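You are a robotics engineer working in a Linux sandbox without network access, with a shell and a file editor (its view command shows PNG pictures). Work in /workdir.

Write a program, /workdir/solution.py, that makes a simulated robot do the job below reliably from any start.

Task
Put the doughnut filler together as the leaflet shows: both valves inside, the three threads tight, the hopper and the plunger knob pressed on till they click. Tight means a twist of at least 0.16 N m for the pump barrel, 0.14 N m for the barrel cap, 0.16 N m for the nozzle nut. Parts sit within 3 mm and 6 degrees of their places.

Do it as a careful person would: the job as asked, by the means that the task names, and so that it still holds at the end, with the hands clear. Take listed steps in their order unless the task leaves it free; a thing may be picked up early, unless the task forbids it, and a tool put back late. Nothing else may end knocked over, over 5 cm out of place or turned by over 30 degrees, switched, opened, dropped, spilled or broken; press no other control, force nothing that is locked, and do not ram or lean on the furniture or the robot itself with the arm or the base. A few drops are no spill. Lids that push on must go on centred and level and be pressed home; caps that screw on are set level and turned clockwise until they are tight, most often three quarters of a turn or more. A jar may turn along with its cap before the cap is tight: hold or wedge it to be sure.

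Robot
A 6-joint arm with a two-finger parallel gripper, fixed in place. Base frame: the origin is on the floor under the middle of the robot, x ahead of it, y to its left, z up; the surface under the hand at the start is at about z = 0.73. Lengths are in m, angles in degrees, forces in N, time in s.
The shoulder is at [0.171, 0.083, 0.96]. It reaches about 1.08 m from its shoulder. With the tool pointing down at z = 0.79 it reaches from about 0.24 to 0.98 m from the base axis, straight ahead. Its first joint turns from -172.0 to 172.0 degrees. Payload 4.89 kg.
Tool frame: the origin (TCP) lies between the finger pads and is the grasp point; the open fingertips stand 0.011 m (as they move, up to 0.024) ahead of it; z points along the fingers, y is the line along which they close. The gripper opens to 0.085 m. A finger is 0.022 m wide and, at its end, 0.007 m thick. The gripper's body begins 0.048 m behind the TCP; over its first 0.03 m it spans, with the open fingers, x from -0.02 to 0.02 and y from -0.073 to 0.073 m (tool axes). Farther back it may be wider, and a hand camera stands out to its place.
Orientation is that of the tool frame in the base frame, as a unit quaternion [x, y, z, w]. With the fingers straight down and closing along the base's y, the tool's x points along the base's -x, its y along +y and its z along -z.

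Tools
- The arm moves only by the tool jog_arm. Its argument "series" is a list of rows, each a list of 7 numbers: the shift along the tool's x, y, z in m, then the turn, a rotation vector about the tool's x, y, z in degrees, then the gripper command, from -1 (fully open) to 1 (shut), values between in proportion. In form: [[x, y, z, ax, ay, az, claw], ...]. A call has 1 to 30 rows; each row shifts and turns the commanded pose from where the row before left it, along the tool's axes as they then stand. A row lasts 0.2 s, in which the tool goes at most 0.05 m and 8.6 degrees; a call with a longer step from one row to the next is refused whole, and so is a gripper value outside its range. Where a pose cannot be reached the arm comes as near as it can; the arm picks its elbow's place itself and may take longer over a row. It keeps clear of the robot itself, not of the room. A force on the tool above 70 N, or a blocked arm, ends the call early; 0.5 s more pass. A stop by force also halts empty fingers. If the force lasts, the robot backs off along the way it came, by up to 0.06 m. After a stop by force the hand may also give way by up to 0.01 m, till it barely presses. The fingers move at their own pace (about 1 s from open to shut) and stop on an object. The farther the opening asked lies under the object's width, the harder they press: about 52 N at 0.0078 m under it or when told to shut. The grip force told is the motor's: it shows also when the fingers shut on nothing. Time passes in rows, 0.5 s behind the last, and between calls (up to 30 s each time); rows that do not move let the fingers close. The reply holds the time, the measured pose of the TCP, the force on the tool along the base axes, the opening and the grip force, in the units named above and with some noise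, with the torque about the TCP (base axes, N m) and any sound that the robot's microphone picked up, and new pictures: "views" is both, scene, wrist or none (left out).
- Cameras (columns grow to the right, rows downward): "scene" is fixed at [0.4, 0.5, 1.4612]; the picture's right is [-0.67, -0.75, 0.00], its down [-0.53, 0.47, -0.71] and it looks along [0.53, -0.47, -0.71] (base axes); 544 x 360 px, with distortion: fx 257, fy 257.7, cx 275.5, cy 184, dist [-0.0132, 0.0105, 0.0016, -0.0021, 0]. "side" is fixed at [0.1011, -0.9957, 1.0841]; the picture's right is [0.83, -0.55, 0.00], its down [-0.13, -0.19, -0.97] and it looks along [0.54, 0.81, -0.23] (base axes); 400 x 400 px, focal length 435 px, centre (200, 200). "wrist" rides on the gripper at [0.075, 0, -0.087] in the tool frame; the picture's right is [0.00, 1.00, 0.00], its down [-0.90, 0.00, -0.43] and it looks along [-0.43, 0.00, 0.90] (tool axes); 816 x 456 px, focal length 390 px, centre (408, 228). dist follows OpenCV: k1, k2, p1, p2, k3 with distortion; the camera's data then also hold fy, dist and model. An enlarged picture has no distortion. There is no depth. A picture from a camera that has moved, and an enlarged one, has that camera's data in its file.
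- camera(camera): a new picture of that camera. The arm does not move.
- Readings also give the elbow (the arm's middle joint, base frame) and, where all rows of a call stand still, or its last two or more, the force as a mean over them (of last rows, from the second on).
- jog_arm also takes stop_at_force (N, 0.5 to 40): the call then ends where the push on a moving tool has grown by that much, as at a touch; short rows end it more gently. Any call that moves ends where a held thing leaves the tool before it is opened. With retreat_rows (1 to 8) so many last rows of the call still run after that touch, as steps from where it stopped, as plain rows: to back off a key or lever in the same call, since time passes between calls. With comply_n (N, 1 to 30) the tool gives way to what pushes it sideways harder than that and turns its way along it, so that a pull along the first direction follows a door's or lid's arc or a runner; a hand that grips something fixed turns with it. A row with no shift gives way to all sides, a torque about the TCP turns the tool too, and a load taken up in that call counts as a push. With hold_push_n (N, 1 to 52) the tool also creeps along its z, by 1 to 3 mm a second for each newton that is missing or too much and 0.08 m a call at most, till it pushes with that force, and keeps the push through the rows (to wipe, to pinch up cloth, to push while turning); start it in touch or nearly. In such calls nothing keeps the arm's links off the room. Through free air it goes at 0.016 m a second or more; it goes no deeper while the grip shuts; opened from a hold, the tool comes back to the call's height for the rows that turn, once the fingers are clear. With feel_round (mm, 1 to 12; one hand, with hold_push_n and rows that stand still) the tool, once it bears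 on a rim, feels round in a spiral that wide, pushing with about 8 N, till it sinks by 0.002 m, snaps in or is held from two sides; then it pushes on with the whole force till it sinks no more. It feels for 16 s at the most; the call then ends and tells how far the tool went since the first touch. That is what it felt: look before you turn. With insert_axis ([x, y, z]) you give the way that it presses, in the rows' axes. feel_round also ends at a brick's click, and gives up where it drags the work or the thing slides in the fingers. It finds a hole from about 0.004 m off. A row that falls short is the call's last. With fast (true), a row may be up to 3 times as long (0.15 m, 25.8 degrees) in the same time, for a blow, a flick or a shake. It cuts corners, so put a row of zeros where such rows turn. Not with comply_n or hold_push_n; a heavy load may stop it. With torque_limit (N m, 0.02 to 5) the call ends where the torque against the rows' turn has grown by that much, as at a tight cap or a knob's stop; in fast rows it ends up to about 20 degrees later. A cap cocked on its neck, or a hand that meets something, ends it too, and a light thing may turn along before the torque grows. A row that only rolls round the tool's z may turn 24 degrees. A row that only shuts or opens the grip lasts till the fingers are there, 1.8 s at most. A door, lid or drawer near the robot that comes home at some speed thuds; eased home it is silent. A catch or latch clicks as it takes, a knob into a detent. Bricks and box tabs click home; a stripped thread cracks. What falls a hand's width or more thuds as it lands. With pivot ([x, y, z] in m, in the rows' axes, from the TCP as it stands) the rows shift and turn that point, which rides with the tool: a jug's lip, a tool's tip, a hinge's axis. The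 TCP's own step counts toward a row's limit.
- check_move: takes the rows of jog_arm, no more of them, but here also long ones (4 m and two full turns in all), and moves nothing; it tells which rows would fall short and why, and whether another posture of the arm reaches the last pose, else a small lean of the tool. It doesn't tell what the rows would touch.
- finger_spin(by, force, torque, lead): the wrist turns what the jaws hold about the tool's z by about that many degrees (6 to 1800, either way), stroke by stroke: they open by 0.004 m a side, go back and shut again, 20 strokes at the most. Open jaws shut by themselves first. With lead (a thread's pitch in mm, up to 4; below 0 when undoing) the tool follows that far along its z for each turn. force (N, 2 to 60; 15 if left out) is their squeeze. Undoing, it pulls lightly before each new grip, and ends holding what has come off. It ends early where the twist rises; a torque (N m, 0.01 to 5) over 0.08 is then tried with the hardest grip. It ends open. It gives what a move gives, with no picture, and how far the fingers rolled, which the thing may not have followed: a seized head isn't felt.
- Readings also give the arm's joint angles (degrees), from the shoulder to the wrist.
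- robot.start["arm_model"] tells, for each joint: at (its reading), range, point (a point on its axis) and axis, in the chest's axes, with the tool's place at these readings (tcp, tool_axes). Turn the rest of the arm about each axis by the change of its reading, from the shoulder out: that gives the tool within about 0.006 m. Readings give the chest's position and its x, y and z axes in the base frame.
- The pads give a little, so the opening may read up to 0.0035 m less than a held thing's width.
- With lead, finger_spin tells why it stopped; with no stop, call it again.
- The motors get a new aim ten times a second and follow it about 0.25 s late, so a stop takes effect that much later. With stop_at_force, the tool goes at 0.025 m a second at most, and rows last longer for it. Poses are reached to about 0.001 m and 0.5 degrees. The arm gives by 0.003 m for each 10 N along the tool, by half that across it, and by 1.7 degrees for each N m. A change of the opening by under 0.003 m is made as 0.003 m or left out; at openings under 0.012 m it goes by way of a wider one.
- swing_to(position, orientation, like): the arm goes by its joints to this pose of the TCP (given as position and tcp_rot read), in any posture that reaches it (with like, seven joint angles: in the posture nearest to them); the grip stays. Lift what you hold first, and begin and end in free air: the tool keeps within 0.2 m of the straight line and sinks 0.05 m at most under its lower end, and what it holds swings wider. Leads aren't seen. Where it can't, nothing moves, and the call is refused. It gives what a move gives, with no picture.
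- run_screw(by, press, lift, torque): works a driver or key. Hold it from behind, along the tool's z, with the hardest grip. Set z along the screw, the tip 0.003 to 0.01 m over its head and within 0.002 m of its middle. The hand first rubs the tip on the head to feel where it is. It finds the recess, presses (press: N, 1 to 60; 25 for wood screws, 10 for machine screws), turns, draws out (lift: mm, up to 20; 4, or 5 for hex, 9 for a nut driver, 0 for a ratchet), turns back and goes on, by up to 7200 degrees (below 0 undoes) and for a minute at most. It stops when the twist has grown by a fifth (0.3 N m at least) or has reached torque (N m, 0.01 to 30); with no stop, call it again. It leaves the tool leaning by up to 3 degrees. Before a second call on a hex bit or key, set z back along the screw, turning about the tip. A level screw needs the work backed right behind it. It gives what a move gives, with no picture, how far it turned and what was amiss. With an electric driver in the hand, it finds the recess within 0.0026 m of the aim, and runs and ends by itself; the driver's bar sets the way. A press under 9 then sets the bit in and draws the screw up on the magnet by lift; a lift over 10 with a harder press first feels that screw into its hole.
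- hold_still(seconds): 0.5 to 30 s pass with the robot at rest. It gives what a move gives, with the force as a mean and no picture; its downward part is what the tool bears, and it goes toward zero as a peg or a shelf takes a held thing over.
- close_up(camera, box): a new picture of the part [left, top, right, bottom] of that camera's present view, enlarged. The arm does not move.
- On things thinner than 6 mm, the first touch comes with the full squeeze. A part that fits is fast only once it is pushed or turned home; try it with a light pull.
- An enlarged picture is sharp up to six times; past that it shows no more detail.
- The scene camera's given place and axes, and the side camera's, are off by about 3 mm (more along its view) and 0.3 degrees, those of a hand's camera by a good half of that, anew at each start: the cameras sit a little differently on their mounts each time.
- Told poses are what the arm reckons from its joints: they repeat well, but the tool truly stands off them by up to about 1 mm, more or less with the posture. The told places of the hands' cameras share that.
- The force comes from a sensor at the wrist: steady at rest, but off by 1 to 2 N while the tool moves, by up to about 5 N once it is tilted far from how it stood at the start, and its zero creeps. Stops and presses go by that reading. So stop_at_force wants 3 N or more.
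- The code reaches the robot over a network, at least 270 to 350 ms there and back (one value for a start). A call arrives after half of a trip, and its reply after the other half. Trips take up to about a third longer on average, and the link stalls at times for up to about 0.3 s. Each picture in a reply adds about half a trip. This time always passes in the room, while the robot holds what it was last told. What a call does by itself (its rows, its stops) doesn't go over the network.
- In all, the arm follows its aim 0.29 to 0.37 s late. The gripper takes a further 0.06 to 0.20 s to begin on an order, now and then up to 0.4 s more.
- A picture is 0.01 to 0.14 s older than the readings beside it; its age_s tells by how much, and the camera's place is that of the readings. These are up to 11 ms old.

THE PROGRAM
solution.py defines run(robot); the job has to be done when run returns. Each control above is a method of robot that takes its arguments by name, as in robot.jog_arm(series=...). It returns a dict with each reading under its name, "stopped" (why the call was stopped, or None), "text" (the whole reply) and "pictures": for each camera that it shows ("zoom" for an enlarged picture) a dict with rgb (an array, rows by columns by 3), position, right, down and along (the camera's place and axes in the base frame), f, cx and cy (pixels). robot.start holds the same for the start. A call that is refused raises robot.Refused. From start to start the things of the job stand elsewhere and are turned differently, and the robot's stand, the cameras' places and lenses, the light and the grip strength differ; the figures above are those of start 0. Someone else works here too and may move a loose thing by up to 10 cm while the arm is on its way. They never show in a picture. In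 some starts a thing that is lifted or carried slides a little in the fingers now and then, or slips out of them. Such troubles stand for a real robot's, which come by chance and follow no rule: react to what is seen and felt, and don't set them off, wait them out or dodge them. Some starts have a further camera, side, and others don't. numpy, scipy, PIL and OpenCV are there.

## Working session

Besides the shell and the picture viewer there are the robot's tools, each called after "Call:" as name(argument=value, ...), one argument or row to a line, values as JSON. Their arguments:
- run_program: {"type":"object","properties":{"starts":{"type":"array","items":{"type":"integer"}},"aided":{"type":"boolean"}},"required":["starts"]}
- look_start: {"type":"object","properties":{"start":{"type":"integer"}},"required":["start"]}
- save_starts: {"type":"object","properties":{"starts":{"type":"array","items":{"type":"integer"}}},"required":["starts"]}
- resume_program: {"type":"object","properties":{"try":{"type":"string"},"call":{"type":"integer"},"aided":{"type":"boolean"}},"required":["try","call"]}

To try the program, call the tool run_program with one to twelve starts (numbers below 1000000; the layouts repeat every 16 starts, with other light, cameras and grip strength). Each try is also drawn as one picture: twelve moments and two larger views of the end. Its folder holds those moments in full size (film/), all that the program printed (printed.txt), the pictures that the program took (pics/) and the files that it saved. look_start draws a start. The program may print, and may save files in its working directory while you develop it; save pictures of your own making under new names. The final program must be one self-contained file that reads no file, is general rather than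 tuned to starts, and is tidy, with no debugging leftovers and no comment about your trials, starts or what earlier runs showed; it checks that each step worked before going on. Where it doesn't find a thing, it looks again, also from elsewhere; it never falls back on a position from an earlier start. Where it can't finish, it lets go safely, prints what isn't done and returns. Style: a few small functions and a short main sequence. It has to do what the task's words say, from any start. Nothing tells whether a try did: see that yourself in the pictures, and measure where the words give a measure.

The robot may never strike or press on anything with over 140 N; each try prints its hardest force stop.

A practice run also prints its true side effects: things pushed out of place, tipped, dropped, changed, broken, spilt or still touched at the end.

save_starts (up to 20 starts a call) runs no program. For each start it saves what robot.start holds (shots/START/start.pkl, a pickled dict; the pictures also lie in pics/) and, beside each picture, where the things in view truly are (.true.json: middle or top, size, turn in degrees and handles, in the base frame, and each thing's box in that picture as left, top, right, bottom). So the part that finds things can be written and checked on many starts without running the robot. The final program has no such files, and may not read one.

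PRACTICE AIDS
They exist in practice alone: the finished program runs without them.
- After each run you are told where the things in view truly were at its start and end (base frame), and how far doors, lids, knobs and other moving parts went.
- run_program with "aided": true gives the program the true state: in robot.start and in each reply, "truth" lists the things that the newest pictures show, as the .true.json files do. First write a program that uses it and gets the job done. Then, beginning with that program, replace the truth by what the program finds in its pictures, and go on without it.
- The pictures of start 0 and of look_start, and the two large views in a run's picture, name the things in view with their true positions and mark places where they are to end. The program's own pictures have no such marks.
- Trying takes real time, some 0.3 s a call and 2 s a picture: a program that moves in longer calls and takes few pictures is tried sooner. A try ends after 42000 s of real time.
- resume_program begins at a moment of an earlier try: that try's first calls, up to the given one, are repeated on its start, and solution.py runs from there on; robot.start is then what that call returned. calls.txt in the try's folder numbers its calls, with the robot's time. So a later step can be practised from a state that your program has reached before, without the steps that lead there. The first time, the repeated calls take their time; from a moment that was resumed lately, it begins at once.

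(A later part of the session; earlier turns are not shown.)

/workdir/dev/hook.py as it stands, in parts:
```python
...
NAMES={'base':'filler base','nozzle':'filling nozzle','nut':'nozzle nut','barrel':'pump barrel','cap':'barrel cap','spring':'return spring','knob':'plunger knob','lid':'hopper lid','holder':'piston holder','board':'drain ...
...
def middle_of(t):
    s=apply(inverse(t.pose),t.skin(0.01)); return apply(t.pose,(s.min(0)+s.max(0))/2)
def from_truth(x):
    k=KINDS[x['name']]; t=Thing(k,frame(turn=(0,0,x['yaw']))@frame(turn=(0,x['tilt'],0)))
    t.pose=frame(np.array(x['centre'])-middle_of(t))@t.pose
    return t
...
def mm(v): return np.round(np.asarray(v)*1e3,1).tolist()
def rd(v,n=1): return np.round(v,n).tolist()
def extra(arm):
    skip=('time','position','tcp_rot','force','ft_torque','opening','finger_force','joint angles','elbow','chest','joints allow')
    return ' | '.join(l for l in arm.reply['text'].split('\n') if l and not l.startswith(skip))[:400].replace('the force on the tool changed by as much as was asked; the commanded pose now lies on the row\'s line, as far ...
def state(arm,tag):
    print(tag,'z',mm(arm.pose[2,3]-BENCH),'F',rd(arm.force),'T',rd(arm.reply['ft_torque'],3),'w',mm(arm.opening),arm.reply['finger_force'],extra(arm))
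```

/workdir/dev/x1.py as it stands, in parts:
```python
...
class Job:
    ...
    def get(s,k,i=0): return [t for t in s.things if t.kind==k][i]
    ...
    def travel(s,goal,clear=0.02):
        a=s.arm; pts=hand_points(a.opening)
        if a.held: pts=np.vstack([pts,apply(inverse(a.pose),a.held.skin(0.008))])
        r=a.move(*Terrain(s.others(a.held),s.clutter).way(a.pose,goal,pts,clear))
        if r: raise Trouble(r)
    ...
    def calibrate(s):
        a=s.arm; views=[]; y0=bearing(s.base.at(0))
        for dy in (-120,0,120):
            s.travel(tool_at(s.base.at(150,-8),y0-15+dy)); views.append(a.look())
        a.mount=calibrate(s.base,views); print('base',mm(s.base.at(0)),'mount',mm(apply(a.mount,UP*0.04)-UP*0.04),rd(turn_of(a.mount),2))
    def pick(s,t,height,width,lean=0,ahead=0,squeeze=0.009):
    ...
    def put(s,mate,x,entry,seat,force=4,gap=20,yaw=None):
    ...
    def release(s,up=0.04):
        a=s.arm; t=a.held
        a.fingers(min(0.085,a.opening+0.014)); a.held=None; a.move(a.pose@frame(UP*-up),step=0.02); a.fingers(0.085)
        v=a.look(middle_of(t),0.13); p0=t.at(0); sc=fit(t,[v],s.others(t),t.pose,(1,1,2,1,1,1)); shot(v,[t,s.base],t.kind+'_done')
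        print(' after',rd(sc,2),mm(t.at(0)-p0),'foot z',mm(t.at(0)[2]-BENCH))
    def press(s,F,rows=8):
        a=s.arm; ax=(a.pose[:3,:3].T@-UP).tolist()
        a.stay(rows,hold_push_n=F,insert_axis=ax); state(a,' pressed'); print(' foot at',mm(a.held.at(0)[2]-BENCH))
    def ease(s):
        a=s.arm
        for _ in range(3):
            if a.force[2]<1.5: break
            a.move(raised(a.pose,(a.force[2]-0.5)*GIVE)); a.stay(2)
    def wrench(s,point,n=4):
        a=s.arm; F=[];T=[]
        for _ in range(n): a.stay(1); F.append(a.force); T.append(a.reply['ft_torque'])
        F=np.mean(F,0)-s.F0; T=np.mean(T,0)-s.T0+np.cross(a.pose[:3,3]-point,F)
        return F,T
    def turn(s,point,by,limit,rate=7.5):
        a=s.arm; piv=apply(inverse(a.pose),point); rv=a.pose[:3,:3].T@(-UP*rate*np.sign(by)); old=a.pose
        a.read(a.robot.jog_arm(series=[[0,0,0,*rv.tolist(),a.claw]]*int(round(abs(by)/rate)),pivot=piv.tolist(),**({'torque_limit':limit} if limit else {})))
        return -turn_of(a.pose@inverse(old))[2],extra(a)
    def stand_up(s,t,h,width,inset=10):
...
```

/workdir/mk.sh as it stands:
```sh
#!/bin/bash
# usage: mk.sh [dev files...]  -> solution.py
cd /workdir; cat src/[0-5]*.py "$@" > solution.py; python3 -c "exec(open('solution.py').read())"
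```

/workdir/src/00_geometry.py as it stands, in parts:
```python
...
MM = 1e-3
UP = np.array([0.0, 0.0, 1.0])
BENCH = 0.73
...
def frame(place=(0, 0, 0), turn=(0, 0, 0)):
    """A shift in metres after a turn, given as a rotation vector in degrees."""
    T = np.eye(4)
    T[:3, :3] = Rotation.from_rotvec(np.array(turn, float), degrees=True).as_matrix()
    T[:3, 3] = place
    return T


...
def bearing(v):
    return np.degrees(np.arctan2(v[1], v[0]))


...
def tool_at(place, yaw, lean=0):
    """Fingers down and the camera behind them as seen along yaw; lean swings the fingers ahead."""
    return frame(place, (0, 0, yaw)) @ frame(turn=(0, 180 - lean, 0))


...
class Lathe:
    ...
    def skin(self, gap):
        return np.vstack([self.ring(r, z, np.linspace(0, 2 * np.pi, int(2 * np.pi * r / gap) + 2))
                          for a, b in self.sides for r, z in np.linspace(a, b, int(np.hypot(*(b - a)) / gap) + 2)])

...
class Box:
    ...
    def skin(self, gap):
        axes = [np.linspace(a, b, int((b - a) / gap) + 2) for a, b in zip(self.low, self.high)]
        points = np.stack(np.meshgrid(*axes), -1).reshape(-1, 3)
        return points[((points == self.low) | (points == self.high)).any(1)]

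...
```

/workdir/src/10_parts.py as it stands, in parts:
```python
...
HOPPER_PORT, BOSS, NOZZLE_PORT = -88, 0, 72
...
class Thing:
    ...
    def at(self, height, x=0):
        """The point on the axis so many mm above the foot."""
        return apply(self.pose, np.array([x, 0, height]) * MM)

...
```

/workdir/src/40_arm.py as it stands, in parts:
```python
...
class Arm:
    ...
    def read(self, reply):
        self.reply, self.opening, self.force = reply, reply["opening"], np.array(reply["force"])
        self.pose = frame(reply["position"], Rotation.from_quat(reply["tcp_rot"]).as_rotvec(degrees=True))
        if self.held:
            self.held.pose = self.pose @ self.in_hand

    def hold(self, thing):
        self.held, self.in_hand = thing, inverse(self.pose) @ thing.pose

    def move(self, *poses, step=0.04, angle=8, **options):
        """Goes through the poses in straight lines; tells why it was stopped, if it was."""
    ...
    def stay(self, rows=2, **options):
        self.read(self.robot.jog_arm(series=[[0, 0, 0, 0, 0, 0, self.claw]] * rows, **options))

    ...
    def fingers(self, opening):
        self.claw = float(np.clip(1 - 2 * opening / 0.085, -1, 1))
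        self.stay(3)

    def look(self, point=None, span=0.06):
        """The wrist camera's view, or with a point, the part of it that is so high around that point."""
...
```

```bash
cd /workdir && cat src/30_survey.py src/40_arm.py src/50_plan.py
```

```text
# ---------------------------------------------------------------- finding the things on the bench

CELL, LAYER = 0.004, 0.008
CORNER, CELLS = np.array([0.0, -0.95, BENCH]), (480, 300)
COLOURS = ["grey", "dark", "red", "brass", "green"]

# Colour, and the tilts at which a thing rests on the bench; the first ones are the usual ones.
LOOKS = {
    "base": ("grey", [0], []), "leaflet": ("grey", [28], []), "board": ("grey", [0], []),
    "hopper": ("grey", [0, 68, 79, 90], [180]), "lid": ("red", [0], [148, 180]), "barrel": ("grey", [0, 90], []),
    "holder": ("grey", [0], []), "cap": ("dark", [0], [90, 180]), "knob": ("red", [0], [64, 180]),
    "nut": ("brass", [0], [90, 180]), "piston": ("grey", [0], [94]), "nozzle": ("grey", [0], [99]),
    "spring": ("grey", [0], [90]), "valve": ("green", [0], [103]),
}

# Where in another thing a part may stand.
STANDS = {("piston", "holder"): [(0, 0, 4)], ("hopper", "board"): [(13, -45, 6.5), (-13, 45, 6.5)],
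          ("valve", "board"): [(13, -45, 4), (-13, 45, 4)]}


def ramp(value, zero, one):
    return np.clip((value - zero) / (one - zero), 0, 1)


def tints(rgb):
    red, green, blue = np.log(np.float32(rgb) + 2).transpose(2, 0, 1)
    return np.dstack([red - green, blue - green, green])


def bench_tint(views):
    samples = np.vstack([tints(view.rgb[::5, ::5]).reshape(-1, 3) for view in views])
    counts, reds, blues = np.histogram2d(samples[:, 0], samples[:, 1], 30, [(-0.6, -0.06), (-0.5, 0.1)])
    i, j = np.unravel_index(counts.argmax(), counts.shape)
    return np.median(samples[np.hypot(samples[:, 0] - reds[i], samples[:, 1] - blues[j]) < 0.08], 0)


def colours(view, bench):
    """How much each pixel is of each of COLOURS, and last, of the bench's colour."""
    red, blue, light = (tints(cv2.GaussianBlur(view.rgb, (0, 0), 0.6)) - bench).transpose(2, 0, 1)
    bare = ramp(np.hypot(red, blue), 0.12, 0.05)
    grey = (1 - bare) * ramp(np.hypot(red - 0.18, blue - 0.1), 0.28, 0.18)
    return np.float32(np.dstack([grey, grey * ramp(light, 0, -0.4), ramp(red, 0.5, 0.8) * ramp(blue, -0.3, -0.1),
                                 ramp(red, 0.15, 0.3) * ramp(blue, -0.15, -0.45), ramp(red, -0.12, -0.3), bare]))


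def onto_level(view, image, height):
    """The image as it falls on the grid of cells at a height above the bench."""
    cells = np.array([[CELL, 0, CORNER[0]], [0, CELL, CORNER[1]], [0, 0, BENCH + height], [0, 0, 1]])
    mapping = view.projection @ cells
    level = cv2.warpPerspective(image, mapping, CELLS[::-1], flags=cv2.INTER_LINEAR | cv2.WARP_INVERSE_MAP)
    rows, columns = np.ogrid[:CELLS[0], :CELLS[1]]
    level[mapping[2, 0] * columns + mapping[2, 1] * rows + mapping[2, 2] <= 0] = 0
    return level


def cells_of(points):
    column, row = np.round((points[..., :2] - CORNER[:2]) / CELL).astype(int).T
    return np.clip(row.T, 0, CELLS[0] - 1), np.clip(column.T, 0, CELLS[1] - 1)


def widened(heights, by):
    size = 2 * round(by / CELL) + 1
    return cv2.dilate(heights, cv2.getStructuringElement(cv2.MORPH_ELLIPSE, (size, size)))


def height_map(things, ground):
    heights = ground.copy()
    for thing in things:
        skin = thing.skin(0.003)
        np.maximum.at(heights, cells_of(skin), np.float32(skin[:, 2] - BENCH))
    return heights


def resting(kind, tilt):
    """The thing lying on the bench at this tilt, with its middle over the origin."""
    thing = Thing(kind, frame(turn=(0, tilt, 0)))
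    low, high = np.percentile(thing.skin(0.004), (0, 100), 0)
    return frame(-(low + high) / 2 * (1, 1, 0) + UP * (BENCH - low[2])) @ thing.pose


def settle(thing, views, others, reaches=(1.5, 0.8, 0.4, 0.3)):
    """Fits a thing that rests on something."""
    upright = abs(thing.axis[2]) > 0.99
    play = (5, 5, 2, 0.3, 0.3, 5) if upright else (5, 5, 2, 4, 4, 8)
    return fit(thing, views, others, frame(thing.middle), play, reaches)


class Survey:
    """What several views agree on: the colour of each cell of the space above the bench."""

    def __init__(self, views, bench):
        self.views = views
        self.volume = np.zeros((len(COLOURS), 17, *CELLS), np.float32)
        seen = [np.float32(~view.cover(view.hand, 4))[..., None] for view in views]
        self.images = [np.dstack([colours(view, bench) * mask, mask]) for view, mask in zip(views, seen)]
        for k in range(self.volume.shape[1]):
            levels = np.array([onto_level(view, image, k * LAYER) for view, image in zip(views, self.images)])
            self.volume[:, k] = np.moveaxis(levels[..., :-2].sum(0) / (levels[..., -1:].sum(0) + 0.2), -1, 0)
            if k == 0:
                self.bare, self.seen = np.moveaxis(levels[..., -2:].max(0), -1, 0)

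    def guesses(self, kind, tilt, known):
        """Scores and poses at which the thing has its colour all over and the bench around it."""
        thing = Thing(kind, resting(kind, tilt))
        skin = thing.skin(0.003)
        skin = np.random.default_rng(0).permutation(skin[skin[:, 2] < BENCH + 16 * LAYER])
        corners = cv2.convexHull(np.float32(skin[:, :2]))[:, 0]
        border = np.vstack([line(a, b, CELL)[0] + 2 * CELL * unit(b - a)[::-1] * (1, -1)
                            for a, b in zip(corners, np.roll(corners, -1, 0))])
        border = np.pad(border[::len(border) // 40 + 1], ((0, 0), (0, 1)), constant_values=BENCH)
        heights = height_map(known, np.zeros(CELLS, np.float32))
        colour = COLOURS.index(LOOKS[kind][0])
        volume = self.volume[colour] * np.float32(np.where(heights > (0.019 if colour else 0), 0.3, 1))
        hidden = 1 - np.maximum(self.bare, (heights > 0) * np.float32(0.8))
        stride = 1 if np.ptp(corners, axis=0).max() < 0.1 else 2
        likely = (volume[:4].max(0) > 0.4) & (widened(self.bare, 0.1) > 0.9)
        rows, columns = stride * np.array(np.nonzero(likely[::stride, ::stride]))
        turns = np.arange(0, 360, 5 * (3 - stride)) if tilt % 180 or isinstance(thing.solids[0], Box) else np.zeros(1)
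        scores = np.zeros((len(turns), len(rows)), np.float32)
        for k, turn in enumerate(turns):
            for points, image, weight in ((skin[:120], volume, 1), (border, hidden, -0.7)):
                steps = np.round(apply(frame(-UP * BENCH, (0, 0, turn)), points) / (CELL, CELL, LAYER))
                offsets = np.int32(steps @ (1, CELLS[1], CELLS[0] * CELLS[1]))
                scores[k] += weight * image.take(np.int32(rows * CELLS[1] + columns)[:, None] + offsets, mode="clip").mean(1)
        while scores.size and scores.max() > 0.1:
            k, best = np.unravel_index(scores.argmax(), scores.shape)
            place = CORNER * (1, 1, 0) + (columns[best] * CELL, rows[best] * CELL, 0)
            yield scores[k, best], frame(place, (0, 0, turns[k])) @ thing.pose
            scores[np.ix_(np.abs(wrap(turns - turns[k])) < 45, np.hypot(rows - rows[best], columns - columns[best]) < 5)] = 0

    def match(self, thing, known):
        """Fits the thing to the nearest views; tells the share of its edges that match."""
        views = sorted((v for v in self.views if v.shows(thing.middle)), key=lambda v: v.pixel_size(thing.middle))[:4]
        return settle(thing, views, known, np.geomspace(2 + min(50 * thing.size, 7), 1, 5)) if views else 0

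    def find(self, kind, known, tilts):
        """The best matching thing of this kind, and how well it matches."""
        hints = [other.pose @ frame(np.array(place) * MM) for other in known for place in STANDS.get((kind, other.kind), ())]
        guesses = [guess for tilt in tilts for guess in islice(self.guesses(kind, tilt, known), 4)]
        things = [Thing(kind, pose) for pose in [*hints, *(pose for _, pose in sorted(guesses, key=lambda g: -g[0])[:7])]]
        self.dbg = sorted([(self.match(thing, known), i, thing) for i, thing in enumerate(things)], key=lambda f: -f[0])
        return (self.dbg[0][2], self.dbg[0][0]) if things else (None, 0)

    def clutter(self, known):
        """Heights of whatever else stands about: nothing stands where some view sees the bench or a known thing."""
        bare = [np.maximum(image[..., -2], view.cover(known, 4) * image[..., -1]) for view, image in zip(self.views, self.images)]
        top = np.argwhere(cv2.erode(self.bare, np.ones((5, 5))) > 0.9)[:, ::-1]
        blocked = self.seen > 0.9
        floor = hull_mask([*top, cells_of(np.zeros(3))[::-1]]) & ~hull_mask(top)
        blocked &= ~floor & (widened(np.float32(hull_mask(top)), 0.06) > 0)
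        tall = cv2.blur(self.volume[0, 0], (9, 9)) > 0.5
        heights = np.zeros(CELLS, np.float32)
        for height in np.arange(0, 0.3, 0.015):
            blocked &= np.max([onto_level(view, image, height) for view, image in zip(self.views, bare)], 0) < 0.5
            heights += 0.015 * (blocked & (tall | (height < 0.085)))
        return cv2.morphologyEx(heights, cv2.MORPH_OPEN, np.ones((3, 3)))


def hull_mask(cells):
    return cv2.fillConvexPoly(np.zeros(CELLS, np.uint8), cv2.convexHull(np.int32(cells)), 1) > 0


# ---------------------------------------------------------------- the arm

SHOULDER = np.array([0.06, 0.0, 0.96])
WRIST, SIDESTEP, LINK = 0.242, 0.134, 0.1
GIVE = 0.3 * MM


def posture(T):
    """Waist angle, reach and height of the wrist, and the three wrist angles for a pose of the tool."""
    wrist = T[:3, 3] - WRIST * T[:3, 2] - SHOULDER
    reach = np.sqrt(max(wrist[0] ** 2 + wrist[1] ** 2 - SIDESTEP ** 2, 1e-4))
    waist = bearing(wrist) - bearing((reach, SIDESTEP))
    turn = Rotation.from_matrix(tool_at(SHOULDER, waist)[:3, :3].T @ T[:3, :3])
    return np.array([waist, reach, wrist[2], *turn.as_euler("YXZ", degrees=True)])


def pose_of(q):
    turn = Rotation.from_euler("YXZ", q[3:], degrees=True).as_rotvec(degrees=True)
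    return tool_at(SHOULDER, q[0]) @ frame((-q[1], SIDESTEP, -q[2]), turn) @ frame(UP * WRIST)


def wrist_links(T):
    """Points along the middle of the wrist and the forearm's end; None if the pose is out of reach."""
    waist, reach, height, pitch, roll, spin = posture(T)
    joint = np.array([reach - LINK * np.cos(np.radians(pitch)), 0, height + LINK * np.sin(np.radians(pitch))])
    if not (0.17 < np.linalg.norm(joint) < 0.8 and reach > 0.14 and abs(spin) < 170 and abs(roll) < 70):
        return None
    points = [(reach, SIDESTEP, height), joint + (0, SIDESTEP, 0), joint + (0, SIDESTEP / 2, 0), joint, 0.8 * joint]
    return apply(frame(SHOULDER, (0, 0, waist)), np.array(points))


class Arm:
    """The robot, with what it holds. Moves start from the measured pose."""

    def __init__(self, robot):
        self.robot, self.claw = robot, -1.0
        self.held = self.in_hand = None
        self.mount = np.eye(4)
        self.read(robot.start)

    def read(self, reply):
        self.reply, self.opening, self.force = reply, reply["opening"], np.array(reply["force"])
        self.pose = frame(reply["position"], Rotation.from_quat(reply["tcp_rot"]).as_rotvec(degrees=True))
        if self.held:
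            self.held.pose = self.pose @ self.in_hand

    def hold(self, thing):
        self.held, self.in_hand = thing, inverse(self.pose) @ thing.pose

    def move(self, *poses, step=0.04, angle=8, **options):
        """Goes through the poses in straight lines; tells why it was stopped, if it was."""
        path = [self.pose]
        for pose in poses:
            path += between(path[-1], pose, step, angle)
        shifts = [inverse(a) @ b for a, b in zip(path, path[1:])]
        rows = [[*T[:3, 3].tolist(), *turn_of(T).tolist(), self.claw] for T in shifts]
        for first in range(0, len(rows), 30):
            self.read(self.robot.jog_arm(series=rows[first:first + 30], **options))
            if self.reply["stopped"]:
                return self.reply["stopped"]

    def stay(self, rows=2, **options):
        self.read(self.robot.jog_arm(series=[[0, 0, 0, 0, 0, 0, self.claw]] * rows, **options))

    def aim(self, pose):
        """Goes to a nearby pose as exactly as it can."""
        for _ in range(3):
            self.move(pose, pose, pose, step=0.02, angle=4)
            if np.linalg.norm(self.pose[:3, 3] - pose[:3, 3]) < 0.35 * MM:
                return

    def fingers(self, opening):
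        self.claw = float(np.clip(1 - 2 * opening / 0.085, -1, 1))
        self.stay(3)

    def look(self, point=None, span=0.06):
        """The wrist camera's view, or with a point, the part of it that is so high around that point."""
        self.stay(1)
        if point is None:
            picture = self.robot.camera(camera="wrist")["pictures"]["wrist"]
        else:
            view = View(self.robot.start["pictures"]["wrist"], self.pose @ CAMERA)
            size = np.array(view.rgb.shape[1::-1])
            half = size / 2 * np.clip(span / view.pixel_size(point) / size[1], 1 / 6, 1)
            middle = np.clip(view.pixels(point), half, size - half)
            box = np.round([*(middle - half), *(middle + half)]).tolist()
            picture = self.robot.close_up(camera="wrist", box=box)["pictures"]["zoom"]
        pose = self.pose @ self.mount @ inverse(self.pose) @ camera_pose(picture)
        hand = [Thing("hand", self.pose, hand_solids(round(self.opening / MM)))]
        return View(picture, pose, hand + ([Thing(self.held.kind, self.held.pose)] if self.held else []))


# ---------------------------------------------------------------- keeping clear of things

def hand_points(opening):
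    return np.vstack([solid.skin(0.008) for solid in hand_solids(round(opening / MM))])


class Terrain:
    """The height of what stands on each cell of the bench."""

    def __init__(self, things, clutter):
        heights = height_map(things, clutter)
        self.near, self.around, self.far = (widened(heights, by) for by in (0.004, 0.02, 0.06))

    def room(self, pose, points, heights):
        """How far the tool could sink before these points of it, or the wrist, touch something."""
        links = wrist_links(pose)
        if links is None:
            return -1.0
        points = apply(pose, points)
        return min(np.min(points[:, 2] - heights[cells_of(points)]), np.min(links[:, 2] - self.far[cells_of(links)]) - 0.06) - BENCH

    def cost(self, poses, opening):
        """Infinite if the hand doesn't fit at one of the poses, and the lower the more room it has."""
        points = hand_points(opening)
        if any(self.room(pose, points, self.near) < 0 for pose in poses):
            return np.inf
        return sum(max(0, -self.room(pose, points, self.around)) for pose in poses) / 0.01

    def way(self, start, goal, points, clearance):
        """Poses from start to goal that rise over everything between them."""
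        a, b = posture(start), posture(goal)
        count = int(np.max(np.abs(b - a) / (2.5, 0.03, 0.03, 5, 5, 7))) + 2
        way = [pose_of(q) for q in np.linspace(a, b, count)]
        needed = np.array([T[2, 3] - self.room(T, points, self.around) + clearance for T in way])
        needed = np.max([needed, np.r_[needed[1:], 0], np.r_[0, needed[:-1]], [T[2, 3] for T in way]], 0)
        levels = np.minimum(np.maximum.accumulate(needed), np.maximum.accumulate(needed[::-1])[::-1])
        return [raised(T, level - T[2, 3]) for T, level in zip(way, levels)] + [goal]
```

```bash
cd /workdir && cat dev/hook.py dev/x1.py dev/m4.py
```

```text
# ================= dev helpers
import pickle,time
NAMES={'base':'filler base','nozzle':'filling nozzle','nut':'nozzle nut','barrel':'pump barrel','cap':'barrel cap','spring':'return spring','knob':'plunger knob','lid':'hopper lid','holder':'piston holder','board':'draining board'}
KINDS={NAMES.get(k,k):k for k in SOLIDS}
def middle_of(t):
    s=apply(inverse(t.pose),t.skin(0.01)); return apply(t.pose,(s.min(0)+s.max(0))/2)
def from_truth(x):
    k=KINDS[x['name']]; t=Thing(k,frame(turn=(0,0,x['yaw']))@frame(turn=(0,x['tilt'],0)))
    t.pose=frame(np.array(x['centre'])-middle_of(t))@t.pose
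    return t
SHOT=[0]
def shot(view,things,tag):
    im=view.rgb[...,::-1].copy()
    for t in things:
        P,_=visible_edges(view,t,[o for o in things if o is not t])
        for u in view.pixels(P): cv2.circle(im,(int(u[0]*16),int(u[1]*16)),14,(255,0,255),-1,cv2.LINE_AA,4)
    SHOT[0]+=1; cv2.imwrite(f'o{SHOT[0]:03d}_{tag}.jpg',im,[1,92])
def mm(v): return np.round(np.asarray(v)*1e3,1).tolist()
def rd(v,n=1): return np.round(v,n).tolist()
def extra(arm):
    skip=('time','position','tcp_rot','force','ft_torque','opening','finger_force','joint angles','elbow','chest','joints allow')
    return ' | '.join(l for l in arm.reply['text'].split('\n') if l and not l.startswith(skip))[:400].replace('the force on the tool changed by as much as was asked; the commanded pose now lies on the row\'s line, as far along as the tool got','F')
def state(arm,tag):
    print(tag,'z',mm(arm.pose[2,3]-BENCH),'F',rd(arm.force),'T',rd(arm.reply['ft_torque'],3),'w',mm(arm.opening),arm.reply['finger_force'],extra(arm))
def grip_pose(thing,height,width,yaw,lean=0,ahead=0):
    return tool_at(thing.at(height),yaw,lean)@frame((-ahead*MM,0,-fingertip(width)))
class Job:
    def __init__(s,robot):
        s.arm=Arm(robot); s.things=[from_truth(x) for x in robot.start['truth'] if x['name'] in KINDS]
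        s.clutter=np.zeros(CELLS,np.float32); s.base=s.get('base')
    def get(s,k,i=0): return [t for t in s.things if t.kind==k][i]
    def others(s,*ts): return [t for t in s.things if t not in ts]
    def travel(s,goal,clear=0.02):
        a=s.arm; pts=hand_points(a.opening)
        if a.held: pts=np.vstack([pts,apply(inverse(a.pose),a.held.skin(0.008))])
        r=a.move(*Terrain(s.others(a.held),s.clutter).way(a.pose,goal,pts,clear))
        if r: raise Trouble(r)
    def best(s,f,opening,*without):
        T=Terrain(s.others(*without),s.clutter)
        c=[(T.cost([f(y)],opening)+abs(posture(f(y))[5])/200,y) for y in range(0,360,10)]
        return min(c)
    def calibrate(s):
        a=s.arm; views=[]; y0=bearing(s.base.at(0))
        for dy in (-120,0,120):
            s.travel(tool_at(s.base.at(150,-8),y0-15+dy)); views.append(a.look())
        a.mount=calibrate(s.base,views); print('base',mm(s.base.at(0)),'mount',mm(apply(a.mount,UP*0.04)-UP*0.04),rd(turn_of(a.mount),2))
    def pick(s,t,height,width,lean=0,ahead=0,squeeze=0.009):
        a=s.arm; op=min(0.085,width+0.024)
        c,yaw=s.best(lambda y:grip_pose(t,height,width,y,lean,ahead),op,t)
        G=lambda:grip_pose(t,height,width,yaw,lean,ahead)
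        a.fingers(0.085); top=t.skin(0.01)[:,2].max()-t.at(height)[2]
        s.travel(G()@frame(UP*-(top+0.03)),0.04)
        v=a.look(middle_of(t),0.13); p0=t.at(0); sc=settle(t,[v],s.others(t)); shot(v,[t],t.kind+'_hover')
        print(t.kind,'cost',rd(c,2),'fit',rd(sc,2),'moved',mm(t.at(0)-p0))
        a.fingers(op); a.aim(G()@frame(UP*-0.02)); r=a.move(G(),step=0.005,stop_at_force=5)
        a.fingers(width-squeeze); a.hold(t); state(a,' gripped')
        a.move(raised(a.pose,0.035),step=0.015); s.in_hand()
    def in_hand(s,v=None):
        a=s.arm; t=a.held; v=v or a.look(middle_of(t),0.12); old=a.in_hand
        sc=fit(t,[v],s.others(t),a.pose@frame(UP*0.015),(2,0.5,2,0.3,3,0.3)); a.hold(t); shot(v,[t],t.kind+'_held')
        print(' held',rd(sc,2),'foot',mm(a.in_hand[:3,3]),'was',mm(old[:3,3]),'axis',rd(np.degrees(a.in_hand[:2,2])),'F',rd(a.force))
    def carry_pose(s,point,yaw):
        a=s.arm; t=a.held; ax=a.in_hand[:3,2]
        R=tool_at((0,0,0),yaw)@frame(turn=Rotation.align_vectors([[0,0,-1]],[ax])[0].as_rotvec(degrees=True))
        return frame(point-apply(R,a.in_hand[:3,3]))@R
    def put(s,mate,x,entry,seat,force=4,gap=20,yaw=None):
        a=s.arm; t=a.held
        c,yaw=(0,yaw) if yaw is not None else s.best(lambda y:s.carry_pose(mate.at(seat,x),y),a.opening+0.012,t,mate)
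        s.travel(s.carry_pose(mate.at(entry+gap,x),yaw)); p0=mate.at(entry,x)
        v=a.look(mate.at(entry+gap/2,x),0.13); s.in_hand(v)
        sc=fit(mate,[v],s.others(mate),frame(p0),(1.5,1.5,0.3,0.1,0.1,0.3)); shot(v,[t,mate],t.kind+'_over')
        print(' mate',rd(c,2),rd(sc,2),'moved',mm(mate.at(entry,x)-p0))
        a.aim(s.carry_pose(mate.at(entry+4,x),yaw)); s.F0=a.force; s.T0=np.array(a.reply['ft_torque']); print(' off',mm(t.at(0)-mate.at(entry+4,x)))
        r=a.move(raised(a.pose,(seat-entry-4-10)*MM),step=0.002,stop_at_force=force)
        state(a,' set'); print(' foot at',mm(t.at(0)[2]-BENCH),'off',mm((t.at(0)-mate.at(0,x))[:2]))
    def release(s,up=0.04):
        a=s.arm; t=a.held
        a.fingers(min(0.085,a.opening+0.014)); a.held=None; a.move(a.pose@frame(UP*-up),step=0.02); a.fingers(0.085)
        v=a.look(middle_of(t),0.13); p0=t.at(0); sc=fit(t,[v],s.others(t),t.pose,(1,1,2,1,1,1)); shot(v,[t,s.base],t.kind+'_done')
        print(' after',rd(sc,2),mm(t.at(0)-p0),'foot z',mm(t.at(0)[2]-BENCH))
    def press(s,F,rows=8):
        a=s.arm; ax=(a.pose[:3,:3].T@-UP).tolist()
        a.stay(rows,hold_push_n=F,insert_axis=ax); state(a,' pressed'); print(' foot at',mm(a.held.at(0)[2]-BENCH))
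    def ease(s):
        a=s.arm
        for _ in range(3):
            if a.force[2]<1.5: break
            a.move(raised(a.pose,(a.force[2]-0.5)*GIVE)); a.stay(2)
    def wrench(s,point,n=4):
        a=s.arm; F=[];T=[]
        for _ in range(n): a.stay(1); F.append(a.force); T.append(a.reply['ft_torque'])
        F=np.mean(F,0)-s.F0; T=np.mean(T,0)-s.T0+np.cross(a.pose[:3,3]-point,F)
        return F,T
    def turn(s,point,by,limit,rate=7.5):
        a=s.arm; piv=apply(inverse(a.pose),point); rv=a.pose[:3,:3].T@(-UP*rate*np.sign(by)); old=a.pose
        a.read(a.robot.jog_arm(series=[[0,0,0,*rv.tolist(),a.claw]]*int(round(abs(by)/rate)),pivot=piv.tolist(),**({'torque_limit':limit} if limit else {})))
        return -turn_of(a.pose@inverse(old))[2],extra(a)
    def stand_up(s,t,h,width,inset=10):
        a=s.arm; v=None; s.travel(tool_at(middle_of(t)+UP*0.1,bearing(t.at(0))-15),0.04); v=a.look(); print('lying',settle(t,[v],s.others(t),(4,2,1,0.5))); shot(v,[t],'lying')
        T=Terrain(s.others(t),s.clutter); C=[]
        for flip in (0,1):
            P=t.pose@about(UP*0.0375,(180*flip,0,0)); u=Thing(t.kind,P)
            for yaw,lean in ((bearing(u.axis),-50),(bearing(u.axis)+180,35)):
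                G=tool_at(u.at(h),yaw,lean)@frame(UP*(inset*MM-fingertip(width)))
                C.append((T.cost([G,G@frame(UP*-0.05)],width+0.024)+abs(posture(G)[5])/200,len(C),G,P))
        print([rd(c[0],2) for c in C]); _,_,G,t.pose=min(C)
        s.travel(G@frame(UP*-0.05),0.04); a.fingers(width+0.024); a.move(G,step=0.005,stop_at_force=5); a.fingers(width-0.009); a.hold(t); state(a,' gripped')
        spot=middle_of(t)*(1,1,0)+UP*BENCH; a.move(raised(a.pose,0.04)); s.in_hand()
        c,yaw=s.best(lambda y:s.carry_pose(spot,y),width+0.024,t); print('stand',c,yaw)
        s.travel(s.carry_pose(spot+UP*0.015,yaw)); s.in_hand(); a.aim(s.carry_pose(spot+UP*0.005,yaw))
        a.move(raised(a.pose,-0.015),step=0.002,stop_at_force=4); state(a,' stood'); s.release(0.06)
def run(robot):
    j=Job(robot); a=j.arm
    j.calibrate()
    for i,x in enumerate((HOPPER_PORT,NOZZLE_PORT)):
        j.pick(j.get('valve',i),23,0.012); j.put(j.base,x,61 if i==0 else 55,41,force=15); j.release()
    j.pick(j.get('nozzle'),47,0.0076); j.put(j.base,NOZZLE_PORT,78,55,force=10); j.release(0.06)
    n=j.get('nut'); j.pick(n,5,0.0418,-30,-4); j.put(j.get('nozzle'),0,84,-10,force=8,gap=8)
    print('@@@'); tot=0; done=False
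    for stroke in range(6):
        for k in range(8):
            ax=n.at(8); d,e=j.turn(ax,15,0.6); tot+=d; F,T=j.wrench(ax); print(rd(tot,0),mm(a.pose[2,3]-BENCH),rd(F),rd(T,2),e[:90])
            if T[2]>0.7 or e: done=True; break
            a.move(frame(F*[0.15*MM,0.15*MM,0.3*MM])@a.pose)
        if done: break
        a.fingers(0.054); a.held=None; j.turn(j.base.at(50,NOZZLE_PORT),-120,None); a.stay(2); a.fingers(0.033); n.pose=frame((j.base.at(0,NOZZLE_PORT)-n.at(0))*(1,1,0))@n.pose; a.hold(n); print('regrip',j.wrench(n.at(8)))
    j.release(0.1)
    b=j.get('barrel'); j.stand_up(b,58,0.038); b.pose=frame(b.at(0)*(1,1,0)+UP*BENCH)
    j.pick(b,60,0.038); j.put(j.base,BOSS,50,40,force=8)
    for k in range(3):
        a.read(robot.finger_spin(by=400,force=30,torque=0.3,lead=3)); state(a,'spin')
        if 'twist' in a.reply['text'] or 'torque' in extra(a): break
```

View /workdir/start0/pics/000_scene.png

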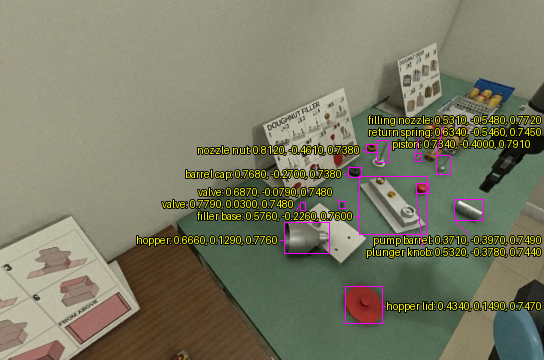

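```bash
cd /workdir && cat dev/off.py dev/t_survey.py dev/ts.sh dev/montage.py dev/prof2.py; ls runs/013_start0 runs/013_start0/pics | head -120; tail -30 runs/013_start0/calls.txt | cut -c1-200; ls tmp
```

```text
import sys,glob,json,os
exec(''.join(open(f).read() for f in sorted(glob.glob('/workdir/src/[0-5]*.py')))+open('/workdir/dev/hook.py').read())
def pic_view(f,gap=85):
    p=json.load(open(f[:-4]+'.json')); p['rgb']=cv2.imread(f)[...,::-1].copy(); C=camera_pose(p)
    return View(p,C,[Thing('hand',C@inverse(CAMERA),hand_solids(gap))])
def draw(view,things,scale=1,crop=None):
    im=cv2.resize(view.rgb[...,::-1],None,fx=scale,fy=scale,interpolation=cv2.INTER_CUBIC)
    for t in things:
        P,_=visible_edges(view,t,[o for o in things if o is not t])
        for u in (view.pixels(P)+0.5)*scale-0.5: cv2.circle(im,(int(u[0]*16),int(u[1]*16)),12,(255,0,255),-1,cv2.LINE_AA,4)
    if crop is not None:
        c=np.int32(view.pixels(crop[0])*scale); h=crop[1]
        im=cv2.copyMakeBorder(im,h,h,h,h,0)[max(c[1],0):c[1]+2*h,max(c[0],0):c[0]+2*h]
    return im
sys.path.insert(0,'/workdir/dev'); from montage import montage
exec(open('/workdir/dev/off.py').read())
def load(f):
    o,T=pickle.load(open(f,'rb'))
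    return [View(p,camera_pose(p),[Thing('hand',H,hand_solids(85))]) for H,p in o],T
if __name__=='__main__':
  for n in sys.argv[1:]:
    views,T=load(glob.glob(f'runs/007_start{n}/survey.pkl')[0]); t0=time.time()
    S=Survey(views,bench_tint(views)); known=[]; s=f'{n} '
    for kind in list(LOOKS)+['valve']:
        t,sc=S.find(kind,known,LOOKS[kind][1])
        if not t: s+=f'|{kind} NONE'; continue
        known.append(t); m=middle_of(t)
        tr=[x for x in T if x['name']==NAMES.get(kind,kind)] or ([x for x in T if x['name']=='piston'] if kind=='holder' else [])
        e=min([np.linalg.norm((m-x['centre'])[:2]) for x in tr])*1e3 if tr else -1
        alt=[f for f in S.dbg[1:] if np.linalg.norm(middle_of(f[2])-m)>0.012 or (angle_between(f[2].axis,t.axis)>20 and kind!='barrel') or (kind=='base' and f[2].pose[:3,0]@t.pose[:3,0]<0)]
        s+=f'|{kind[:4]} '+(f'!{e:.0f}mm ' if e>4 else '')+f'{sc*100:.0f}'+(f'/{alt[0][0]*100:.0f}' if alt else '')+(f'#{S.dbg[0][1]}' if S.dbg[0][1]>2 else '')
    print(s,f'{time.time()-t0:.0f}s',flush=True)
    pickle.dump([(t.kind,t.pose) for t in known],open(f'tmp/known{n}.pkl','wb'))
    H=S.clutter(known); K=height_map(known,H*0); cv2.imwrite(f'tmp/h{n}.png',np.uint8(np.clip(np.dstack([H*800+60*(H>0),S.bare*60,K*800+60*(K>0)]),0,255)))
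export OMP_NUM_THREADS=1; (python3 dev/t_survey.py 32 33 36 37 38 39 > tmp/s1.txt &  python3 dev/t_survey.py 40 41 42 45 46 47 > tmp/s2.txt; wait); cat tmp/s1.txt tmp/s2.txt; python3 dev/montage.py tmp/a.png 6 1 tmp/h??.png
import sys,cv2,numpy as np
def montage(files,out,cols,scale=1.0,labels=None):
    ims=[cv2.imread(f) if isinstance(f,str) else f for f in files]
    ims=[cv2.resize(i,None,fx=scale,fy=scale,interpolation=cv2.INTER_AREA if scale<1 else cv2.INTER_CUBIC) for i in ims]
    h=max(i.shape[0] for i in ims);w=max(i.shape[1] for i in ims)
    rows=(len(ims)+cols-1)//cols
    M=np.zeros((rows*h,cols*w,3),np.uint8)
    for k,i in enumerate(ims):
        y,x=k//cols*h,k%cols*w
        M[y:y+i.shape[0],x:x+i.shape[1]]=i
        if labels: cv2.putText(M,str(labels[k]),(x+4,y+16),0,0.5,(0,255,255),1)
    cv2.imwrite(out,M)
if __name__=='__main__':
    montage(sys.argv[4:],sys.argv[1],int(sys.argv[2]),float(sys.argv[3]),[f.split('/')[-1][:-4] for f in sys.argv[4:]])
exec(open('/workdir/dev/prof.py').read().split("if __name__")[0])
def refine(t,V,others=(),free_pose=False,dz=0.0005):
    O=t.solids[0].outline/MM; n=len(O); top=O[:,1].max()
    # tie equal neighbours
    idx=-np.ones((n,2),int); k=0
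    for c in range(2):
        for i in range(n):
            if O[i,c]==0 or (c==1 and O[i,c]==top): continue
            if i and O[i,c]==O[i-1,c]: idx[i,c]=idx[i-1,c]
            else: idx[i,c]=k; k+=1
    for v in V: v.pose=frame(v.hand[0].axis*dz)@v.pose
    N=k+6+3*len(V); tot=np.zeros(N); prior=np.r_[np.ones(k)*0.7*MM,[3*MM,3*MM,1e-6,1e-3,1e-3,1e-3] if not free_pose else [3*MM]*3+[2]*3,np.ones(3*len(V))*0.12*MM]
    for reach in (1.2,0.8,0.5,0.4,0.3,0.25,0.2,0.2):
        R=[]
        for vi,v in enumerate(V):
            p,nr,g,w=edge_gaps(v,t,list(others),reach*MM)
            L=apply(inverse(t.pose),p); nl=nr@t.pose[:3,:3]; rz=np.c_[np.hypot(L[:,0],L[:,1]),L[:,2]]/MM
            A,B=O,np.roll(O,-1,0); u=np.clip(((rz[:,None]-A)*(B-A)).sum(-1)/((B-A)**2).sum(-1),0,1)
            d=np.linalg.norm(A+u[...,None]*(B-A)-rz[:,None],axis=-1); s=d.argmin(1); u=u[np.arange(len(s)),s]
            comp=np.c_[(unit(L[:,:2])*nl[:,:2]).sum(1),nl[:,2]]; J=np.zeros((len(p),N+1))
            for c in range(2):
                np.add.at(J,(np.arange(len(p)),idx[s,c]),comp[:,c]*(1-u)); np.add.at(J,(np.arange(len(p)),idx[(s+1)%n,c]),comp[:,c]*u)
            J=J[:,:N]; J[:,k:k+6]=motion_rows(p,nr,t.pose); J[:,k+6+3*vi:k+9+3*vi]=-nr
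            R.append(np.c_[J,g,w])
        R=np.vstack(R); ch=robust_solve(R[:,:N],R[:,N],R[:,N+1]/10,reach*MM/2,prior,tot); tot+=ch
        O=O+np.r_[ch[:k],0][idx]/MM; t.solids=[Lathe(O)]; t.pose=moved(t.pose,t.pose,ch[k:k+6])
        for vi,v in enumerate(V): v.pose=frame(ch[k+6+3*vi:k+9+3*vi])@v.pose
    print(f'"{t.kind}": [Lathe({[tuple(rd(o,1)) for o in O]})],'.replace('.0,',',').replace('.0)',')'),' shifts',mm(np.abs(tot[k+6:]).max()))
if __name__=='__main__':
    D=load_parts('runs/012_start5/parts.pkl'); ims=[]
    for k,(t,V) in D.items():
        t.pose[2,3]=BENCH+0.004*(k=='piston'); oth=[Thing('holder',raised(t.pose,-0.004))] if k=='piston' else []
        fit(t,V,oth,t.pose,(3,3,0.001,0.001,0.001,0.01),(2,1.5,1,0.5)); refine(t,V,oth)
        if k in sys.argv[1:]:
            for v in [V[0],V[1],V[-1]]: ims.append(draw(v,[t]+oth)[:,160:660])
    montage(ims,'tmp/a.png',6,0.66)
runs/013_start0:
calls.txt
film
film.png
o001_valve_hover.jpg
o002_valve_held.jpg
o003_valve_held.jpg
o004_valve_over.jpg
o005_valve_done.jpg
o006_valve_hover.jpg
o007_valve_held.jpg
o008_valve_held.jpg
o009_valve_over.jpg
o010_valve_done.jpg
o011_nozzle_hover.jpg
o012_nozzle_held.jpg
o013_nozzle_held.jpg
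o014_nozzle_over.jpg
o015_nozzle_done.jpg
o016_nut_hover.jpg
o017_nut_held.jpg
o018_nut_held.jpg
o019_nut_over.jpg
o020_nut_done.jpg
o021_lying.jpg
o022_barrel_held.jpg
o023_barrel_held.jpg
o024_barrel_done.jpg
o025_barrel_hover.jpg
o026_barrel_held.jpg
o027_barrel_held.jpg
o028_barrel_over.jpg
pics
printed.txt
solution.py

runs/013_start0/pics:
000_scene.json
000_scene.png
000_side.json
000_side.png
000_wrist.json
000_wrist.png
004_wrist.json
004_wrist.png
008_wrist.json
008_wrist.png
012_wrist.json
012_wrist.png
017_zoom.json
017_zoom.png
029_zoom.json
029_zoom.png
033_zoom.json
033_zoom.png
045_zoom.json
045_zoom.png
050_zoom.json
050_zoom.png
062_zoom.json
062_zoom.png
065_zoom.json
065_zoom.png
077_zoom.json
077_zoom.png
082_zoom.json
082_zoom.png
093_zoom.json
093_zoom.png
097_zoom.json
097_zoom.png
107_zoom.json
107_zoom.png
112_zoom.json
112_zoom.png
123_zoom.json
123_zoom.png
127_zoom.json
127_zoom.png
494_zoom.json
494_zoom.png
497_wrist.json
497_wrist.png
505_zoom.json
505_zoom.png
508_zoom.json
508_zoom.png
518_zoom.json
518_zoom.png
522_zoom.json
522_zoom.png
531_zoom.json
531_zoom.png
534_zoom.json
534_zoom.png
460 722.6 s jog_arm
461 725.3 s jog_arm
462 727.3 s jog_arm
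463 729.0 s jog_arm
464 731.3 s jog_arm
465 732.5 s jog_arm
466 732.9 s close_up
467 734.8 s jog_arm
468 738.1 s jog_arm
469 739.4 s jog_arm
470 739.8 s close_up
471 742.2 s jog_arm
472 744.1 s jog_arm
473 745.8 s jog_arm
474 747.4 s jog_arm
475 749.5 s jog_arm
476 751.7 s jog_arm
477 753.4 s jog_arm
478 754.6 s jog_arm
479 755.0 s close_up
480 759.5 s jog_arm
481 760.7 s jog_arm
482 761.1 s close_up
483 763.1 s jog_arm
484 764.8 s jog_arm
485 766.4 s jog_arm
486 769.9 s jog_arm
487 773.0 s finger_spin
488 775.6 s finger_spin
489 778.1 s finger_spin
a.png
b.png
h32.png
h33.png
h36.png
h37.png
h38.png
h39.png
h40.png
h41.png
h42.png
h45.png
h46.png
h47.png
known32.pkl
known33.pkl
known36.pkl
known37.pkl
known38.pkl
known39.pkl
known40.pkl
known41.pkl
known42.pkl
known45.pkl
known46.pkl
known47.pkl
m_scene.png
m_wrist.png
s1.txt
s2.txt
v32_4.png
v32_5.png
v32_8.png
v32_9.png
```

```bash
cd /workdir
cat > dev/m5.py <<'E'
TRUTH={}
def spy(robot):
    for name in ('camera','close_up'):
        def f(_g=getattr(robot,name),**k):
            r=_g(**k)
            for x in r.get('truth',[]): TRUTH[x['name']]=x
            return r
        setattr(robot,name,f)
def tb():
    x=TRUTH.get('filler base'); return (mm(x['centre'][:2]),x['yaw'])
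def fresh(j,t):
    a=j.arm
    for _ in range(2):
        a.fingers(0.085); j.travel(tool_at(middle_of(t)*(1,1,0)+UP*(t.skin(.01)[:,2].max()+0.04),bearing(t.at(0))-15),0.03); a.look()
        x=TRUTH.get(NAMES.get(t.kind,t.kind))
        if t.kind=='valve' or np.linalg.norm(middle_of(t)-x['centre'])<0.005: return
        print('MOVED',t.kind,mm(x['centre']-middle_of(t))); t.pose=from_truth(x).pose
def spin(j,n,tq,lead=2):
    a=j.arm
    for k in range(n):
        a.read(a.robot.finger_spin(by=1080,force=30,torque=tq,lead=lead)); state(a,'spin')
        if 'twist' in extra(a) or 'torque' in extra(a): break
def run(robot):
    spy(robot); j=Job(robot); a=j.arm
    j.calibrate()
    for i,x in enumerate((HOPPER_PORT,NOZZLE_PORT)):
        j.pick(j.get('valve',i),23,0.012); j.put(j.base,x,61 if i==0 else 55,41,force=15); j.release()
    z=j.get('nozzle'); fresh(j,z); j.pick(z,47,0.0076); j.put(j.base,NOZZLE_PORT,78,55,force=10); j.release(0.06)
    n=j.get('nut'); fresh(j,n); j.pick(n,5,0.0418,-30,-4); j.put(z,0,84,-10,force=8,gap=8)
    print('@@@'); tot=0; done=False; fine=False
    for stroke in range(12):
        turned=0
        while turned<110:
            ax=n.at(8); d,e=j.turn(ax,3 if fine else 30,None if fine else 0.25,3 if fine else 7.5); tot+=d; turned+=d; F,T=j.wrench(ax,3); print(rd(tot,0),mm(a.pose[2,3]-BENCH),rd(F),rd(T,2),e[:90])
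            fine=fine or T[2]>0.2
            if fine: a.look(); print('   base',tb())
            if T[2]>0.55 or 'crack' in e: done=True; break
            a.move(frame(F*[0.15*MM,0.15*MM,0.3*MM])@a.pose)
        if done or fine: break
        a.fingers(0.054); a.held=None; j.turn(j.base.at(50,NOZZLE_PORT),-120,None); a.stay(2); a.fingers(0.033); n.pose=frame((j.base.at(0,NOZZLE_PORT)-n.at(0))*(1,1,0))@n.pose; a.hold(n)
    j.release(0.1); print('@@@')
    b=j.get('barrel'); fresh(j,b); j.stand_up(b,58,0.038); b.pose=frame(b.at(0)*(1,1,0)+UP*BENCH)
    j.pick(b,57,0.038); j.put(j.base,BOSS,50,40,force=8)
    spin(j,3,0.25); j.release(0.04); print(tb())
    p=j.get('piston'); fresh(j,p); j.pick(p,97,0.0098); j.put(b,0,75,10,force=15); j.release(0.04)
    c=j.get('cap'); fresh(j,c); j.pick(c,4,0.048); j.put(p,0,115,53,force=8,gap=8); spin(j,3,0.22); j.release(0.08); print(tb())
    s=j.get('spring'); fresh(j,s); j.pick(s,15,0.0172); j.put(p,0,115,69,force=4,gap=10); j.release(0.05)
    k=j.get('knob'); fresh(j,k); j.pick(k,17,0.0396); j.put(p,0,115,103,force=6,gap=10)
    for F in (15,30,45): j.press(F)
    j.ease(); j.release(0.05)
    h=j.get('hopper'); fresh(j,h); print(TRUTH['hopper'])
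E
./mk.sh dev/hook.py dev/x1.py dev/m5.py
```

```text
(no output)
```

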